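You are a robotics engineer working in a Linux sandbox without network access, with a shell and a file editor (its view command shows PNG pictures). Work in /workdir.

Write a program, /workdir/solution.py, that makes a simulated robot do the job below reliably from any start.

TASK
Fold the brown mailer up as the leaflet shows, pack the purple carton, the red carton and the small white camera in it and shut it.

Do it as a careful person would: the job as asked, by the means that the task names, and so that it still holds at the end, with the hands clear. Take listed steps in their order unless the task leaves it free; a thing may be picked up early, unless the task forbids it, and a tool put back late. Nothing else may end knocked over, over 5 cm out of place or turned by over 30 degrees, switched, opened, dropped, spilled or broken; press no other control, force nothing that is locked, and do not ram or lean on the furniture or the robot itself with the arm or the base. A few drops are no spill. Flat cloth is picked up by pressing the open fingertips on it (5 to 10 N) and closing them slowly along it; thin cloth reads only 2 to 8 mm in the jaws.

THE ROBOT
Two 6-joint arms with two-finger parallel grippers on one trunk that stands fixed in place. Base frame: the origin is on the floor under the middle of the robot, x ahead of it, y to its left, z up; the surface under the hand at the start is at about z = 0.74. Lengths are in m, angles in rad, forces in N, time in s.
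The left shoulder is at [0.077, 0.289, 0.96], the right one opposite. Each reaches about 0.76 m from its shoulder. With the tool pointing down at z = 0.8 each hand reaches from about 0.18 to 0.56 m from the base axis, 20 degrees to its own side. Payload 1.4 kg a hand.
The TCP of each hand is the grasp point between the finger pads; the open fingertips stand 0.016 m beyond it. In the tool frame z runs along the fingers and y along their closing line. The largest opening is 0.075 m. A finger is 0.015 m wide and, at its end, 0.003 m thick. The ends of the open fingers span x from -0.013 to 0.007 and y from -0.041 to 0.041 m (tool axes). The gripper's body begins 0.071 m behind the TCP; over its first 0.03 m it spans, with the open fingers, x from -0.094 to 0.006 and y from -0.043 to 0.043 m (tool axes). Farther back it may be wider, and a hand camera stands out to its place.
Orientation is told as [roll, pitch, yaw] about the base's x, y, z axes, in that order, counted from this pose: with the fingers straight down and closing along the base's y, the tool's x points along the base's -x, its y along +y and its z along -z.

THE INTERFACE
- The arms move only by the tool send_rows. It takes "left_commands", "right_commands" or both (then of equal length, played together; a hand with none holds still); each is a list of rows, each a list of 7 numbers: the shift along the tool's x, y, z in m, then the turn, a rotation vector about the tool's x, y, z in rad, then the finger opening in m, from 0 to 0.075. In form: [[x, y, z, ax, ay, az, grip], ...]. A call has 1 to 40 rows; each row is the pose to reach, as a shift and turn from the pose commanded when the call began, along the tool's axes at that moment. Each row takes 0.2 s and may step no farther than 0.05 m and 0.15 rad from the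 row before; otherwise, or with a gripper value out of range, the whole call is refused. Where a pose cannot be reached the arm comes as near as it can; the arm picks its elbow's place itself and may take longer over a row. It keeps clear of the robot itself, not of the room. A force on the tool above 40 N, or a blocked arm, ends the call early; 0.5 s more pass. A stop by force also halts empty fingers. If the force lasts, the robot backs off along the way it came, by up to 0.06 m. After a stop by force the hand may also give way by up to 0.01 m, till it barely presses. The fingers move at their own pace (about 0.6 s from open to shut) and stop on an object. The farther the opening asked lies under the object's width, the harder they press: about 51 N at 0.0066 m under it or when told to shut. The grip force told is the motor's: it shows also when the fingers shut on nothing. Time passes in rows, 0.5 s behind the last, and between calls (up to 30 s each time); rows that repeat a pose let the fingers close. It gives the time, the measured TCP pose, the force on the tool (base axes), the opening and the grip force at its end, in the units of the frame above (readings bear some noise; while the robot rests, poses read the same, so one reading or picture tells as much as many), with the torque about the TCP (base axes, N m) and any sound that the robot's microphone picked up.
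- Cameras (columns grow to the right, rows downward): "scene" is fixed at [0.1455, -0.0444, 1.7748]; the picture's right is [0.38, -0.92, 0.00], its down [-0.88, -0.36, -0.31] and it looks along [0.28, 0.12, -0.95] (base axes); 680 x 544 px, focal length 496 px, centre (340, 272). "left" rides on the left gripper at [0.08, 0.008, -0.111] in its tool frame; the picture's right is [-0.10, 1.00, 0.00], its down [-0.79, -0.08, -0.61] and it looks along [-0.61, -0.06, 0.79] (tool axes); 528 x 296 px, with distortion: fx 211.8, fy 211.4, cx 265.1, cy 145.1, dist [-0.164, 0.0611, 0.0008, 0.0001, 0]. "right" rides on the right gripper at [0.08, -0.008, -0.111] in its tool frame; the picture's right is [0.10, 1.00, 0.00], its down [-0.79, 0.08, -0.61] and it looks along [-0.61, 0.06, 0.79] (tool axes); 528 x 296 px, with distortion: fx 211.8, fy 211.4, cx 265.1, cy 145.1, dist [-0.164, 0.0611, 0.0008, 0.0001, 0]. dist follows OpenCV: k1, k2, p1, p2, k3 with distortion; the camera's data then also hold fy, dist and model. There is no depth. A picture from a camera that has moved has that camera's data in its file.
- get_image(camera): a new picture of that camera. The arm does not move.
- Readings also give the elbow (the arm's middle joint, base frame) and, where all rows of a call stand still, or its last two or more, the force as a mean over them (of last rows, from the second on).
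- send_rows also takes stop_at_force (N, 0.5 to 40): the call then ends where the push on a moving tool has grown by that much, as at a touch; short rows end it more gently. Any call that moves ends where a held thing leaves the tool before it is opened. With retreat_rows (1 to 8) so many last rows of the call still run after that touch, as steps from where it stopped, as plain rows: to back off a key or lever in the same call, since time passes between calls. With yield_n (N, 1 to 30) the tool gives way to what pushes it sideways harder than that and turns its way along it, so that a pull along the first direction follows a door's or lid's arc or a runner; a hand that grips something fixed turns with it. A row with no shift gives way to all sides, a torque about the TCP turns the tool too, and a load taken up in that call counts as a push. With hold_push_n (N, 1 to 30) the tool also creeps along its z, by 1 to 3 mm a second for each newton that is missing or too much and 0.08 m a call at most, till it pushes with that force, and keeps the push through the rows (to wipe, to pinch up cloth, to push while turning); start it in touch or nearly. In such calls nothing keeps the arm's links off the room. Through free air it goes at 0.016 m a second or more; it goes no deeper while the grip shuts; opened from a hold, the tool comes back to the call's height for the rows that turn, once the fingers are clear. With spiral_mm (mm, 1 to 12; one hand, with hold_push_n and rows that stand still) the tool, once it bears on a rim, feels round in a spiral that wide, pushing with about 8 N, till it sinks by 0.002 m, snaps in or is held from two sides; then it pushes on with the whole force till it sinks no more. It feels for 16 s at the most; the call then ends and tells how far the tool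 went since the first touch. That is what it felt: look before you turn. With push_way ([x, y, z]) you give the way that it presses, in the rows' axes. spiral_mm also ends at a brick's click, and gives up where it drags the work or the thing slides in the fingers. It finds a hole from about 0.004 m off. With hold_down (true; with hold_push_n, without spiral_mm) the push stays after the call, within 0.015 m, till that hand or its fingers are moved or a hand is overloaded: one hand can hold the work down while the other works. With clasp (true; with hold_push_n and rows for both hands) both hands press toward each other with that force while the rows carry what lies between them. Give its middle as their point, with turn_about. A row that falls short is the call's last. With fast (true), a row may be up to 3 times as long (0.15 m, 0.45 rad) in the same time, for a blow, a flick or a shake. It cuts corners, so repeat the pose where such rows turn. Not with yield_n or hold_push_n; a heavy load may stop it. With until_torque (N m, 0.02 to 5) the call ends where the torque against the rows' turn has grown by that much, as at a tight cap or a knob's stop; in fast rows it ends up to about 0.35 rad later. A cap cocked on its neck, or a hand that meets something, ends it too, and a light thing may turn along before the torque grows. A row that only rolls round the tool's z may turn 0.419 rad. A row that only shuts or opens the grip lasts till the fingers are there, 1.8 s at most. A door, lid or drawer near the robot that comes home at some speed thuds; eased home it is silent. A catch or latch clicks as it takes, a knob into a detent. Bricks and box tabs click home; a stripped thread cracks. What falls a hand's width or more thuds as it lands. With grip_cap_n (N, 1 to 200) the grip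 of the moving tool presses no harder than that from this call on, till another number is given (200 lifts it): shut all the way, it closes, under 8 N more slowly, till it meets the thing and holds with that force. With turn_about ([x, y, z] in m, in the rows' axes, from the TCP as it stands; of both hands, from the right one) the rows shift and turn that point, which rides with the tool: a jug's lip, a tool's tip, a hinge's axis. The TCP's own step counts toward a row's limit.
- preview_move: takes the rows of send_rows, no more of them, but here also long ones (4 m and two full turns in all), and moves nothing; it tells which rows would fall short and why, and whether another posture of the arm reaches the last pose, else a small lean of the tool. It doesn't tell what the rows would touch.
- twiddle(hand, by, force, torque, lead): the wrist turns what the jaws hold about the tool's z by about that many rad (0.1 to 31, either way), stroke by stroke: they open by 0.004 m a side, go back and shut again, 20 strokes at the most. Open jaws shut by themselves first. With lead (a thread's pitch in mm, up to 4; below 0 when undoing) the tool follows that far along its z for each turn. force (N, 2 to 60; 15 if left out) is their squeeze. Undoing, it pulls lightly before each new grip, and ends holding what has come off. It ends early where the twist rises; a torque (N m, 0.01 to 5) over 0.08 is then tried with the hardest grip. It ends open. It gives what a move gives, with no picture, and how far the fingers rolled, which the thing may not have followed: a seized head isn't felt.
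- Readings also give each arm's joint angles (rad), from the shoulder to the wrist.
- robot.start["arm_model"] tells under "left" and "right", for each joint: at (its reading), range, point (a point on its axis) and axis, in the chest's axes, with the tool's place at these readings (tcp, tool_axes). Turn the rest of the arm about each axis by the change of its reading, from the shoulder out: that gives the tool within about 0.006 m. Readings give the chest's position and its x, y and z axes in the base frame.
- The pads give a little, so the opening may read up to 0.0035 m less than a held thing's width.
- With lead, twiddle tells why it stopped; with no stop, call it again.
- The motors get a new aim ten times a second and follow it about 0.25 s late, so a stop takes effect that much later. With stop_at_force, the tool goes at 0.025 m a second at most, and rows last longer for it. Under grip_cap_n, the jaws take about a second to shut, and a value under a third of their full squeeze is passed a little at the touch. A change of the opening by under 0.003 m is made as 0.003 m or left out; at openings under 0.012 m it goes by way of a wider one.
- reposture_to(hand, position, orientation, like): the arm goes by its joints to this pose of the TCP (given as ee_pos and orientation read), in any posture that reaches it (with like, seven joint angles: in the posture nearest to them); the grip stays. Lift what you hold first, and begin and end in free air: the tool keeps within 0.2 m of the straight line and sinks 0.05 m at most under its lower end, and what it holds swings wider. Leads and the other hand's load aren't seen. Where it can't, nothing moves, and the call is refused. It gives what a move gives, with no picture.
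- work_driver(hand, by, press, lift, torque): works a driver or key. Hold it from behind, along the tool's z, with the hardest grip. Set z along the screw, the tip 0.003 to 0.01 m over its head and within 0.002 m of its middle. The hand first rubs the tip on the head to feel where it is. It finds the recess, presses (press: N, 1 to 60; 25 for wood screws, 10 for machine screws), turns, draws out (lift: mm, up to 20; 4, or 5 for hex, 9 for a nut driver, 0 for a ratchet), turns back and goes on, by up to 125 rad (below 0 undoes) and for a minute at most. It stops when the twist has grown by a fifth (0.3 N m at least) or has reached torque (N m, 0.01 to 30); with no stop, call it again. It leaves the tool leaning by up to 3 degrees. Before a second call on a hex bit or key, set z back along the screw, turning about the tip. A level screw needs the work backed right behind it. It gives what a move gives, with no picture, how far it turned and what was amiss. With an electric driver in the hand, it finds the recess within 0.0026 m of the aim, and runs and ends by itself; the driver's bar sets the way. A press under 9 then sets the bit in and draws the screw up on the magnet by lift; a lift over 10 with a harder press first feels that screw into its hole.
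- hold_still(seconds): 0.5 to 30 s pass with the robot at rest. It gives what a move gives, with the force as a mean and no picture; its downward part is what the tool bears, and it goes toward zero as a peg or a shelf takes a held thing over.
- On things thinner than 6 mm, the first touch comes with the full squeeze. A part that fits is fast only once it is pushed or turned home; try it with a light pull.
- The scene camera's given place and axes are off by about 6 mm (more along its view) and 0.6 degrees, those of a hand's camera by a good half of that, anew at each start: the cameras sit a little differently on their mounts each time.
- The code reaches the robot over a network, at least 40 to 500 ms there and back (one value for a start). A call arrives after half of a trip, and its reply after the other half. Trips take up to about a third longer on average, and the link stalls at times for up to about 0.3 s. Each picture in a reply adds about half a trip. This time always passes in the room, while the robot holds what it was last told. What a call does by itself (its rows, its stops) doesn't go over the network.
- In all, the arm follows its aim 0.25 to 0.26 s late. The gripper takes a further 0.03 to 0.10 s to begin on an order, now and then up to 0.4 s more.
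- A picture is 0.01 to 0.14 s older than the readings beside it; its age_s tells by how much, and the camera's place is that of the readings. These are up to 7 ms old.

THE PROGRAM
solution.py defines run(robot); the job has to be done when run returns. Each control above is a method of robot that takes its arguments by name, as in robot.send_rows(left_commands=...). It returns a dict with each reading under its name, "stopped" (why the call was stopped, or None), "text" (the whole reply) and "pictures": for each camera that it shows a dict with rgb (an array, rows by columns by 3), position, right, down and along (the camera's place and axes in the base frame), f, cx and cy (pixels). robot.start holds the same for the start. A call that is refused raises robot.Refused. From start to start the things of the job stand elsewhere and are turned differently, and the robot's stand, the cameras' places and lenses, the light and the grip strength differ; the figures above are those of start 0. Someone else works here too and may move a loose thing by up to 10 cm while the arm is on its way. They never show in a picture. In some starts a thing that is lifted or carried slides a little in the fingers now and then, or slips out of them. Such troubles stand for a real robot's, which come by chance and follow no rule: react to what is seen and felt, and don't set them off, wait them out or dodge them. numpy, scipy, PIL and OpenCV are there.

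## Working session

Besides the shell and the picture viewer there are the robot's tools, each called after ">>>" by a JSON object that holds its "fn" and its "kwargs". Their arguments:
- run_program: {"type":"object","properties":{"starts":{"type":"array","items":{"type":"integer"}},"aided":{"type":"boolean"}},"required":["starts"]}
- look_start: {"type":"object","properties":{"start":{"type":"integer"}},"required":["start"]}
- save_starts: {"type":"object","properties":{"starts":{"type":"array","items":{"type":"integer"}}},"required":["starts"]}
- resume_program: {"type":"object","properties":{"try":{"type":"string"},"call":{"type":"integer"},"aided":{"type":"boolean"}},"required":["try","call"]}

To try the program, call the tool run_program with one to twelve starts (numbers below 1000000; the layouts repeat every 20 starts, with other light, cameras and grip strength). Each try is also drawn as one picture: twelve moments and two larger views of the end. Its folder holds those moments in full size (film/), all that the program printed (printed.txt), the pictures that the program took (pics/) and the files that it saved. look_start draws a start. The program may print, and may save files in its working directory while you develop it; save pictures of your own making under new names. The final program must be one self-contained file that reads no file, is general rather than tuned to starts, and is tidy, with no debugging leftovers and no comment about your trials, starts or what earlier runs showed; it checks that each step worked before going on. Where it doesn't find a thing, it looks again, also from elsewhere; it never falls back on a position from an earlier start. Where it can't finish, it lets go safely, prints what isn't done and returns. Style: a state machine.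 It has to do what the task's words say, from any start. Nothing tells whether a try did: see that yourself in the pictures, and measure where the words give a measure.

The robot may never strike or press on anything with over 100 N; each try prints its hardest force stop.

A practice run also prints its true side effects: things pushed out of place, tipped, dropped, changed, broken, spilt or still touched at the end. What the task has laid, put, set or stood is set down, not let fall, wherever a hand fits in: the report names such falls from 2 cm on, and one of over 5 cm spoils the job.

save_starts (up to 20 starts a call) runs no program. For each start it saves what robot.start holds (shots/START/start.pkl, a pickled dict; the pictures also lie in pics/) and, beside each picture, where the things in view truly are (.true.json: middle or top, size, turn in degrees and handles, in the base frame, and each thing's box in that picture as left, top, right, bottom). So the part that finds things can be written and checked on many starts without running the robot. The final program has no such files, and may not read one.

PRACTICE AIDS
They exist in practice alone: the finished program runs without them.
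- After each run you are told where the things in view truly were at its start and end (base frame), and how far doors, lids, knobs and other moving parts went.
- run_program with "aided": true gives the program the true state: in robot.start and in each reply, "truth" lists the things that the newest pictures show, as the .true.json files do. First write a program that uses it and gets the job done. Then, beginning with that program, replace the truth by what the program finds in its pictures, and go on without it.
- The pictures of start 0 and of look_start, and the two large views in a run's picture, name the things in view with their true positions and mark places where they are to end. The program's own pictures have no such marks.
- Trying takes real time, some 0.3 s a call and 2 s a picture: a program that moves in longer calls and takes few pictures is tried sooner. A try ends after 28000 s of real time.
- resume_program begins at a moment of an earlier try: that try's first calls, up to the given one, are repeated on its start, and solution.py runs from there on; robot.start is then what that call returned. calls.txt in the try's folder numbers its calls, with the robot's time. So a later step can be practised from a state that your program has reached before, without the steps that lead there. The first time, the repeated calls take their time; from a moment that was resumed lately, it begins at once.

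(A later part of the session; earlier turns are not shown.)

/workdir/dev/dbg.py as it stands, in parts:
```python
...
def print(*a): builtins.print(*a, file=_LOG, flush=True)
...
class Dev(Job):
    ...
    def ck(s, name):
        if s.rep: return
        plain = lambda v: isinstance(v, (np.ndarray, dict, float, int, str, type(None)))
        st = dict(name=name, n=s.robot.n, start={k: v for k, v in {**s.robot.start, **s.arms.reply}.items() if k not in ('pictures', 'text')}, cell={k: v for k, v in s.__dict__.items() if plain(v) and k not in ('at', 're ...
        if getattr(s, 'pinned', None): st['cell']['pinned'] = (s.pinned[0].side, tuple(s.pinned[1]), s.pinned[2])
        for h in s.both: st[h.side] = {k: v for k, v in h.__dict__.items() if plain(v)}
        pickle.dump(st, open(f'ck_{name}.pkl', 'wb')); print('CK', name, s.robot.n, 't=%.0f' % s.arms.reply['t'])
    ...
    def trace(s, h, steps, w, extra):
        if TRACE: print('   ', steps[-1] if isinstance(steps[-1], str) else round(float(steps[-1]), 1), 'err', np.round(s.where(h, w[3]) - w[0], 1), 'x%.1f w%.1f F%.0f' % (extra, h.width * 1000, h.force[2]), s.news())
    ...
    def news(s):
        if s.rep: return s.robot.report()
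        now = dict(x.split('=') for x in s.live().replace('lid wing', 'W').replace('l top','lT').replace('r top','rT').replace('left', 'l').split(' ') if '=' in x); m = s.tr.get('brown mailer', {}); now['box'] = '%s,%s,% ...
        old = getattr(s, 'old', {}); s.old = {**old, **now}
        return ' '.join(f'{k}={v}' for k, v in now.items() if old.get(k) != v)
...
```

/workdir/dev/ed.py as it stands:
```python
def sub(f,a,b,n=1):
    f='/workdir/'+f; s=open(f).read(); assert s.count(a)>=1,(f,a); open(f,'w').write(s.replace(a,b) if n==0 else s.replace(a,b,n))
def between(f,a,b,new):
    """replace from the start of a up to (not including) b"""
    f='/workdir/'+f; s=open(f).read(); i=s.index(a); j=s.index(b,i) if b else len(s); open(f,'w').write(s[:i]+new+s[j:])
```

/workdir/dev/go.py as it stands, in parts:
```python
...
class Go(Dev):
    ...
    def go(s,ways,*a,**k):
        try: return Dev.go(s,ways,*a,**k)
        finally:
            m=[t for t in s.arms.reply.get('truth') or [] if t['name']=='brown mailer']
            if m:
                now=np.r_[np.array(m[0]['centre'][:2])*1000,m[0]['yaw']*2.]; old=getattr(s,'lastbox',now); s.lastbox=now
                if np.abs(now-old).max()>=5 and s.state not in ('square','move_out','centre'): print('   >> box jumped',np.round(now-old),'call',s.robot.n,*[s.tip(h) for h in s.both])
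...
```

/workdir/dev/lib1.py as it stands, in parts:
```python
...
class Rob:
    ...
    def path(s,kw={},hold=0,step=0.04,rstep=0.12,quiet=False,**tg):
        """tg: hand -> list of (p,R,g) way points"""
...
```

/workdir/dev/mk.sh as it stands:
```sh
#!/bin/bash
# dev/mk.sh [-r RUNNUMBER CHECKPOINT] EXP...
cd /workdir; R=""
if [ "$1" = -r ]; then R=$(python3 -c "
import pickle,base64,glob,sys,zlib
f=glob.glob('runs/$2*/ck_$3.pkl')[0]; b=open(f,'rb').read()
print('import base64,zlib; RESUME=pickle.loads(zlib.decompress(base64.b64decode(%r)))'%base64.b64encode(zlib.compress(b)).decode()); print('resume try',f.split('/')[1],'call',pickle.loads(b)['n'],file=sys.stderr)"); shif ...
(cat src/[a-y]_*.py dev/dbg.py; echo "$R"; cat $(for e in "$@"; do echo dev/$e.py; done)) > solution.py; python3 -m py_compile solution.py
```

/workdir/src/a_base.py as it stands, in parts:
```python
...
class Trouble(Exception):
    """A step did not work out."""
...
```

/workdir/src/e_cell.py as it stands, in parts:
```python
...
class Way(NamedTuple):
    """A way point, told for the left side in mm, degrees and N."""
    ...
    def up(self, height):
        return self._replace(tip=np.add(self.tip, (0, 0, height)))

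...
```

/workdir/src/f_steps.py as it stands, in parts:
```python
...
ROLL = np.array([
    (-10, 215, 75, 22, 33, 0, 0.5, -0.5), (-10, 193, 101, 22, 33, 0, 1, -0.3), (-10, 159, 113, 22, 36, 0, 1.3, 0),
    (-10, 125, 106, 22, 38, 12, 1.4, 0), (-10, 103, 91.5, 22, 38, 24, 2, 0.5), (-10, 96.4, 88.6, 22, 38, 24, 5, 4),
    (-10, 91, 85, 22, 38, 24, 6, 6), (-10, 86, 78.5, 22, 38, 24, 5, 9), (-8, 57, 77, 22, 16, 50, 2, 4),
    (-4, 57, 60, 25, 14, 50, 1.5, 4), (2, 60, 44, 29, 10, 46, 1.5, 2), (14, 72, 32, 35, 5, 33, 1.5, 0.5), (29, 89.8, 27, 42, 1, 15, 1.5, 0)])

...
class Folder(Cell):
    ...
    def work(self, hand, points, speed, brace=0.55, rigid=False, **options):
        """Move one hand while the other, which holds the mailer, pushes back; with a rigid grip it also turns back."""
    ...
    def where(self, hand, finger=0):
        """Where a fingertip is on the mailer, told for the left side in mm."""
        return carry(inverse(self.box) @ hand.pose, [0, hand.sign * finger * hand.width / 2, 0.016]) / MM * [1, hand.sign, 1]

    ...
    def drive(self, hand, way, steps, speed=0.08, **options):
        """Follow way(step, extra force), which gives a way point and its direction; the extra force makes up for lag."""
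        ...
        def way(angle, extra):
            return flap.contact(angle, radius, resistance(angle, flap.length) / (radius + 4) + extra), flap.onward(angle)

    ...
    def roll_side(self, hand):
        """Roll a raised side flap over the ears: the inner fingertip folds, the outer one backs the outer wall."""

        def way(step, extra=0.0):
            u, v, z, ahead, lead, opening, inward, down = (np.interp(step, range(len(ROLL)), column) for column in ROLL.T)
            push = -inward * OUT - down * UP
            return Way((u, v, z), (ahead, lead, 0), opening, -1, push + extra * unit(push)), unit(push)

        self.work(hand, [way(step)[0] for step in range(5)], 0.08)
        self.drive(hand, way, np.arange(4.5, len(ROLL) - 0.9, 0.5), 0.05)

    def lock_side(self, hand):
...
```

```bash
cd /workdir
python3 - <<'E'
import sys; sys.path.insert(0,'dev')
from ed import *
sub('src/f_steps.py','(-10, 103, 91.5, 22, 38, 24, 2, 0.5), (-10, 96.4, 88.6, 22, 38, 24, 5, 4),','(-10, 104, 95, 22, 38, 24, 2, 0), (-10, 94, 91.5, 22, 38, 24, 5, 2.5),')
sub('src/f_steps.py','(-10, 91, 85, 22, 38, 24, 6, 6)','(-10, 90, 86, 22, 38, 24, 6, 6)')
sub('src/f_steps.py','''        self.work(hand, [way(step)[0] for step in range(5)], 0.08)
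        self.drive(hand, way, np.arange(4.5, len(ROLL) - 0.9, 0.5), 0.05)
''','''        self.work(hand, [way(step)[0] for step in range(4)], 0.08)
        for higher in (0, 4, 8):
            self.work(hand, [way(step)[0].up(higher) for step in (4, 4.5, 5)], 0.05)
            self.trace(hand, [5], way(5)[0], higher)
            if self.where(hand, -1)[1] < ROLL[5, 1] + 4:
                break
            self.work(hand, [way(3.5)[0]], 0.08)
        if self.drive(hand, way, np.arange(5.5, len(ROLL) - 0.9, 0.5), 0.05) > 15:
            raise Trouble(f"the {hand.side} side wall does not roll over")
''')
E
cat > dev/e36.py <<'E'
def lock_side(self, hand):
    def pressing(force, opening, lead=0):
        return Way((30, 104.8 - opening / 2, 22), (42, lead, 0), opening, 0, (0, 0, -force), twist=(0, -62 * force, 0))
    def say(tag):
        self.news(); T=self.tr; print(tag, 'T%.1f I%.1f O%.1f' % tuple(T[hand.side+' '+n]['now'] for n in ('wall top','inner wall','outer wall')), 'w%.1f F%.0f' % (hand.width*1000, hand.force[2]), np.round(self.where(hand)))
    clicks=self.arms.clicks; self.ck('rolled')
    self.go({hand: [pressing(0, 16, 1)]*2 + [pressing(0, W, 1)]*3}, 0.05); say('shut')
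    self.go({hand: [pressing(21, W, 1)]}, 0.05, rest=4); say('pressed')
    for lead in (-2,-4,-6,-8,-10,-12,-6,0,4):
        self.go({hand: [pressing(21, W, lead)]}, 0.013); say(lead)
    self.go({hand: [pressing(30, W, 2)]}, 0.02, rest=12); say('home')
    raise StopIteration
Go.lock_side=lock_side; W=11
E
dev/mk.sh -r 075_start13 side_over_l go e36
```

```text
resume try 075_start13 call 257
```

>>> {"fn": "resume_program", "kwargs": {"try": "075_start13", "call": 257, "aided": true}}

```text
start 13: the program ran to its end; ended at 470 s after 25 calls; force stops 0; side effects: mailer right front ear is still touched; mailer right back ear is still touched; mailer left side is still touched; mailer left inner is still touched; mailer lid is still touched; mailer left roll is still touched; picture: runs/076_start13/film.png
truly, at the start (base frame, m): brown mailer middle [0.321, 0.004, 0.741], turned -93.0 degrees; purple carton middle [0.47, -0.195, 0.748], turned -90.0 degrees; brown mailer inside top [0.325, 0.004, 0.743], turned -93.0 degrees; red carton middle [0.61, -0.164, 0.748], turned -67.0 degrees; small white camera middle [0.448, 0.221, 0.754], turned -95.0 degrees; brown mailer right wall top middle [0.31, -0.174, 0.741], turned to 0.0 degrees (shut 90.0, open 0.0); brown mailer right inner wall middle [0.308, -0.212, 0.741], turned to 0.0 degrees (shut 90.0, open 0.0); brown mailer right outer wall middle [0.312, -0.135, 0.741], turned to 0.0 degrees (shut 90.0, open 0.0); travel bottle middle [0.445, -0.27, 0.782], turned -115.0 degrees; brown mailer right back ear middle [0.409, -0.129, 0.741], turned to 0.0 degrees (shut 90.0, open 0.0); travel bottle middle [0.445, -0.328, 0.782], turned -65.0 degrees; travel bottle middle [0.503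, -0.27, 0.782], turned -90.0 degrees; brown mailer right front ear middle [0.218, -0.118, 0.741], turned to -0.0 degrees (shut 90.0, open 0.0); folded red t-shirt middle [0.303, -0.358, 0.771], turned -89.0 degrees; folded yellow t-shirt middle [0.301, -0.355, 0.75], turned -91.0 degrees; brown mailer right lid wing middle [0.506, -0.126, 0.741], turned to 0.0 degrees (shut 90.0, open 0.0)
truly, at the end (base frame, m): brown mailer middle [0.395, 0.023, 0.741], turned -94.0 degrees; purple carton middle [0.48, -0.196, 0.748], turned -93.0 degrees; brown mailer inside top [0.399, 0.023, 0.743], turned -94.0 degrees; red carton middle [0.612, -0.166, 0.748], turned -67.0 degrees; small white camera middle [0.489, 0.226, 0.754], turned -90.0 degrees; brown mailer left outer wall middle [0.402, 0.126, 0.777], turned to 90.2 degrees (shut 90.0, open 0.0); brown mailer left inner wall middle [0.401, 0.12, 0.78], turned to 115.7 degrees (shut 90.0, open 0.0); brown mailer left back ear middle [0.434, 0.121, 0.775], turned to 89.8 degrees (shut 90.0, open 0.0); brown mailer right front ear middle [0.356, -0.074, 0.775], turned to 91.8 degrees (shut 90.0, open 0.0); brown mailer right back ear middle [0.422, -0.077, 0.775], turned to 92.0 degrees (shut 90.0, open 0.0); brown mailer left front ear middle [0.368, 0.125, 0.775], turned to 89.8 degrees (shut 90.0, open 0.0); brown mailer left wall top middle [0.401, 0.123, 0.814], turned to 64.2 degrees (shut 90.0, open 0.0); brown mailer right outer wall middle [0.387, -0.115, 0.742], turned to 0.4 degrees (shut 90.0, open 0.0); brown mailer right wall top middle [0.384, -0.154, 0.742], turned to -0.0 degrees (shut 90.0, open 0.0); brown mailer back wall middle [0.456, 0.02, 0.777], turned to 91.2 degrees (shut 90.0, open 0.0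); brown mailer front wall middle [0.335, 0.027, 0.777], turned to 91.2 degrees (shut 90.0, open 0.0)
truly, parts that move: brown mailer right wall top turns from 90 (shut) to 0 (open) degrees: 0 at the start, -1.4 to 0.4 on the way, -0 at the end; brown mailer right inner wall turns from 90 (shut) to 0 (open) degrees: 0 at the start, 0 to 33.8 on the way, 12.4 at the end; brown mailer right outer wall turns from 90 (shut) to 0 (open) degrees: 0 at the start, 0 to 0.6 on the way, 0.4 at the end; brown mailer right back ear turns from 90 (shut) to 0 (open) degrees: 0 at the start, 0 to 172 on the way, 92 at the end; brown mailer right front ear turns from 90 (shut) to 0 (open) degrees: -0 at the start, -14.2 to 164.9 on the way, 91.8 at the end; brown mailer right lid wing turns from 90 (shut) to 0 (open) degrees: 0 at the start, -0.9 to 0 on the way, -0.9 at the end; brown mailer left outer wall turns from 90 (shut) to 0 (open) degrees: 0 at the start, -0.1 to 90.4 on the way, 90.2 at the end; brown mailer left wall top turns from 90 (shut) to 0 (open) degrees: 0 at the start, -1.4 to 69.4 on the way, 64.2 at the end
```

```bash
cd /workdir && cut -c1-110 $(ls -d runs/* | tail -1)/out.txt | sed -E 's/ +/ /g'
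```

```text
CK side_over_l 258 t=431
 5.0 err [-3.9 -4.4 0.8] x0.0 w23.4 F3 lT=14 linner=32 louter=90 lBE=91 lW=-4
 6.0 err [-4.2 -5.1 0.6] x-0.5 w23.7 F6 lT=29 linner=37 lBE=92 lW=-5
 7.0 err [-3.8 -2.6 3.4] x-0.2 w24.4 F12 lT=34 linner=46 lW=-4
 8.0 err [-6.3 -1.3 -2.9] x-0.7 w49.7 F5 lT=53 lBE=93 lW=-2
 9.0 err [-7.9 -2.6 -1.9] x-1.1 w49.8 F4 lT=56 linner=62 lFE=93 front=91
 10.0 err [-7.8 -1.4 -0.6] x-1.3 w44.7 F3 linner=78 lT=58 back=91
 11.0 err [-8.1 -1.5 -2.7] x-1.6 w33.5 F2 linner=96 rFE=93 lT=59 lBE=94
 12.0 err [-9.3 0.4 -5.6] x-1.6 w14.8 F2 linner=115 lBE=91 rFE=92 rBE=93 lFE=91 lT=60 box=0.393,0.024,-93.
 rolled* 
CK rolled 267 t=444
shut T61.2 I116.5 O90.3 w11.1 F3 [22. 99. 22.]
pressed T66.7 I111.3 O90.0 w10.9 F22 [ 18. 100. 16.]
-2 T69.4 I109.1 O89.9 w12.6 F27 [ 17. 101. 13.]
-4 T69.4 I109.2 O89.9 w12.9 F27 [ 17. 100. 14.]
-6 T69.4 I110.6 O90.0 w11.9 F27 [ 18. 100. 14.]
-8 T69.4 I110.6 O90.0 w13.4 F27 [ 18. 101. 14.]
-10 T69.3 I110.8 O90.0 w14.6 F28 [ 18. 101. 14.]
-12 T69.2 I110.9 O90.1 w16.0 F28 [ 17. 102. 13.]
 ** STOP stopped in row 6 (left hand): the held thing left the tool; the commanded pose is now the measured 
-6 T64.9 I114.9 O90.3 w9.1 F27 [18. 99. 14.]
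0 T63.6 I116.2 O90.2 w8.4 F22 [ 18. 100. 16.]
4 T63.6 I116.3 O90.2 w8.5 F24 [ 18. 100. 16.]
home T64.2 I115.7 O90.2 w8.5 F29 [ 15. 103. 11.]
```

```bash
cd /workdir && python3 - <<'E'
import sys; sys.path.insert(0,'dev')
from ed import *
sub('src/f_steps.py','(-10, 104, 95, 22, 38, 24, 2, 0), (-10, 94, 91.5, 22, 38, 24, 5, 2.5),','(-10, 103, 92, 22, 38, 24, 2, 0), (-10, 96, 88.6, 22, 38, 24, 5, 2.5),')
sub('src/f_steps.py','(-10, 90, 86, 22, 38, 24, 6, 6)','(-10, 91, 85, 22, 38, 24, 6, 6)')
sub('src/f_steps.py','(14, 72, 32, 35, 5, 33, 1.5, 0.5), (29, 89.8, 27, 42, 1, 15, 1.5, 0)])','(14, 70, 33, 35, 5, 36, 1.5, 0.5), (29, 72, 28, 42, 1, 33, 1.5, 0)])')
E
cat > dev/e36.py <<'E'
def lock_side(self, hand):
    def pressing(force, opening, lead=0):
        return Way((30, 104.8 - opening / 2, 22), (42, lead, 0), opening, 0, (0, 0, -force), twist=(0, -62 * force, 0))
    def say(tag):
        self.news(); T=self.tr; print(tag, 'T%.1f I%.1f O%.1f' % tuple(T[hand.side+' '+n]['now'] for n in ('wall top','inner wall','outer wall')), 'w%.1f F%.0f' % (hand.width*1000, hand.force[2]), np.round(self.where(hand)))
    clicks=self.arms.clicks; self.ck('rolled')
    self.go({hand: [pressing(0, 33, 1), pressing(28, 33, 1)]}, 0.05); say('pressed')
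    for _ in range(4): self.go({hand: [pressing(28, 33, 1)]}, 0.05, rest=6); say('wait')
    self.go({hand: [pressing(4, 33, 1)]}, 0.05); say('eased')
    for w in (27,22,18,15,12): self.go({hand: [pressing(4, w, 1)]}, 0.05, rest=2); say(w)
    self.go({hand: [pressing(21, 12, 1)]}, 0.05, rest=4); say('pressed')
    if self.arms.clicks==clicks:
      for lead in (-3,-6,-9,-12,0):
        self.go({hand: [pressing(21, 12, lead)]}, 0.013); say(lead)
    self.go({hand: [pressing(30, 15, 2)]}, 0.02, rest=12); say('home')
    raise StopIteration
Go.lock_side=lock_side
E
dev/mk.sh -r 075_start13 side_over_l go e36
```

```text
resume try 075_start13 call 257
```

>>> {"fn": "resume_program", "kwargs": {"try": "075_start13", "call": 257, "aided": true}}

```text
start 13: the program ran to its end; ended at 484 s after 31 calls; force stops 0; side effects: mailer right front ear is still touched; mailer right back ear is still touched; mailer left side is still touched; mailer lid is still touched; mailer left roll is still touched; picture: runs/077_start13/film.png
truly, at the start (base frame, m): brown mailer middle [0.321, 0.004, 0.741], turned -93.0 degrees; purple carton middle [0.47, -0.195, 0.748], turned -90.0 degrees; brown mailer inside top [0.325, 0.004, 0.743], turned -93.0 degrees; red carton middle [0.61, -0.164, 0.748], turned -67.0 degrees; small white camera middle [0.448, 0.221, 0.754], turned -95.0 degrees; brown mailer right wall top middle [0.31, -0.174, 0.741], turned to 0.0 degrees (shut 90.0, open 0.0); brown mailer right inner wall middle [0.308, -0.212, 0.741], turned to 0.0 degrees (shut 90.0, open 0.0); brown mailer right outer wall middle [0.312, -0.135, 0.741], turned to 0.0 degrees (shut 90.0, open 0.0); travel bottle middle [0.445, -0.27, 0.782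], turned -115.0 degrees; brown mailer right back ear middle [0.409, -0.129, 0.741], turned to 0.0 degrees (shut 90.0, open 0.0); travel bottle middle [0.445, -0.328, 0.782], turned -65.0 degrees; travel bottle middle [0.503, -0.27, 0.782], turned -90.0 degrees; brown mailer right front ear middle [0.218, -0.118, 0.741], turned to -0.0 degrees (shut 90.0, open 0.0); folded red t-shirt middle [0.303, -0.358, 0.771], turned -89.0 degrees; folded yellow t-shirt middle [0.301, -0.355, 0.75], turned -91.0 degrees; brown mailer right lid wing middle [0.506, -0.126, 0.741], turned to 0.0 degrees (shut 90.0, open 0.0)
truly, at the end (base frame, m): brown mailer middle [0.394, 0.023, 0.741], turned -93.0 degrees; purple carton middle [0.48, -0.196, 0.748], turned -93.0 degrees; brown mailer inside top [0.398, 0.023, 0.743], turned -93.0 degrees; red carton middle [0.612, -0.166, 0.748], turned -67.0 degrees; small white camera middle [0.489, 0.226, 0.754], turned -90.0 degrees; brown mailer left outer wall middle [0.399, 0.126, 0.777], turned to 89.7 degrees (shut 90.0, open 0.0); brown mailer left inner wall middle [0.398, 0.118, 0.78], turned to 107.6 degrees (shut 90.0, open 0.0); brown mailer left back ear middle [0.432, 0.121, 0.775], turned to 89.6 degrees (shut 90.0, open 0.0); brown mailer right front ear middle [0.356, -0.075, 0.775], turned to 91.7 degrees (shut 90.0, open 0.0); brown mailer right back ear middle [0.422, -0.078, 0.775], turned to 91.8 degrees (shut 90.0, open 0.0); brown mailer left wall top middle [0.399, 0.123, 0.814], turned to 70.1 degrees (shut 90.0, open 0.0); brown mailer right outer wall middle [0.387, -0.116, 0.742], turned to 0.4 degrees (shut 90.0, open 0.0); brown mailer left front ear middle [0.366, 0.124, 0.775], turned to 89.6 degrees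 (shut 90.0, open 0.0); brown mailer right wall top middle [0.385, -0.155, 0.742], turned to -0.0 degrees (shut 90.0, open 0.0); brown mailer back wall middle [0.454, 0.02, 0.777], turned to 91.1 degrees (shut 90.0, open 0.0); brown mailer left lid wing middle [0.466, 0.138, 0.872], turned to -1.4 degrees (shut 90.0, open 0.0)
truly, parts that move: brown mailer right wall top turns from 90 (shut) to 0 (open) degrees: 0 at the start, 0 to 0 on the way, -0 at the end; brown mailer right inner wall turns from 90 (shut) to 0 (open) degrees: 0 at the start, 0 to 12.4 on the way, 12.4 at the end; brown mailer right outer wall turns from 90 (shut) to 0 (open) degrees: 0 at the start, 0 to 0.4 on the way, 0.4 at the end; brown mailer right back ear turns from 90 (shut) to 0 (open) degrees: 0 at the start, 0 to 94.1 on the way, 91.8 at the end; brown mailer right front ear turns from 90 (shut) to 0 (open) degrees: -0 at the start, -0 to 93.8 on the way, 91.7 at the end; brown mailer right lid wing turns from 90 (shut) to 0 (open) degrees: 0 at the start, -0.9 to 0 on the way, -0.9 at the end; brown mailer left inner wall turns from 90 (shut) to 0 (open) degrees: 14.3 at the start, 14.3 to 110.8 on the way, 107.6 at the end; brown mailer left wall top turns from 90 (shut) to 0 (open) degrees: 1.3 at the start, 1.3 to 73.7 on the way, 70.1 at the end
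```

```bash
cd /workdir && cut -c1-110 $(ls -d runs/* | tail -1)/out.txt | sed -E 's/ +/ /g'
```

```text
CK side_over_l 258 t=431
 5.0 err [-2.9 -4.5 2. ] x0.0 w23.4 F4 lT=14 linner=30 louter=90 lBE=91 lW=-4
 6.0 err [-3.3 -4.3 1. ] x-0.4 w23.7 F6 lT=31 linner=33 lBE=92 lW=-5
 7.0 err [-3. -1.7 0.6] x-0.4 w24.1 F10 lT=52 linner=35 lW=-2
 8.0 err [-6.5 -0.9 -3.1] x-0.9 w50.3 F4 lT=64 linner=34 lFE=93 lBE=93
 9.0 err [-8.4 -3. -1.7] x-1.3 w50.5 F4 linner=53 front=91
 10.0 err [-7.3 -2. -0.4] x-1.5 w45.4 F4 linner=71 lFE=92 back=91
 11.0 err [-5.8 -2.1 -2.6] x-1.9 w35.8 F3 linner=88 rFE=93 box=0.392,0.024,-93.0
 12.0 err [-7. 0.7 -5. ] x-1.8 w32.1 F2 linner=94 rBE=93
 rolled* 
CK rolled 267 t=444
pressed T68.5 I90.6 O90.0 w32.1 F27 [15. 92. 11.]
wait T70.0 I89.3 O89.8 w32.1 F29 [15. 92. 10.]
wait T71.2 I88.3 O89.7 w32.1 F28 [15. 93. 11.]
wait T72.2 I87.5 O89.5 w32.1 F28 [15. 93. 11.]
wait T73.0 I86.9 O89.4 w32.1 F28 [15. 93. 10.]
eased T73.3 I86.7 O89.3 w32.2 F11 [23. 90. 20.]
27 T73.4 I89.7 O89.1 w27.9 F6 [24. 91. 21.]
22 T73.7 I94.3 O89.2 w22.0 F4 [24. 94. 21.]
18 T68.8 I104.0 O89.6 w18.3 F2 [25. 96. 21.]
15 T70.3 I103.9 O89.6 w15.5 F4 [25. 97. 21.]
12 T69.8 I106.3 O89.8 w12.7 F5 [25. 98. 21.]
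pressed T69.8 I106.5 O89.7 w12.5 F18 [21. 99. 16.]
-3 T69.8 I106.5 O89.8 w13.4 F25 [21. 97. 16.]
-6 T69.3 I107.5 O89.9 w13.9 F26 [22. 97. 16.]
-9 T69.4 I110.6 O90.0 w14.1 F26 [ 22. 100. 15.]
-12 T69.4 I110.7 O90.0 w16.2 F26 [ 21. 101. 14.]
 ** STOP stopped in row 7 (left hand): the held thing left the tool; the commanded pose is now the measured 
0 T69.5 I108.4 O89.8 w11.2 F19 [22. 99. 17.]
home T70.1 I107.7 O89.7 w13.7 F25 [20. 98. 15.]
```

```bash
cd /workdir && wc -l src/*.py dev/go.py dev/dbg.py dev/e36.py
```

```text
   118 src/a_base.py
   217 src/b_arms.py
    57 src/c_model.py
   255 src/d_calib.py
   137 src/d_fit.py
    62 src/d_things.py
   120 src/e_cell.py
   357 src/f_steps.py
   181 src/g_pack.py
   115 src/h_lid.py
   281 src/i_job.py
    87 dev/go.py
    88 dev/dbg.py
    17 dev/e36.py
  2092 total
```

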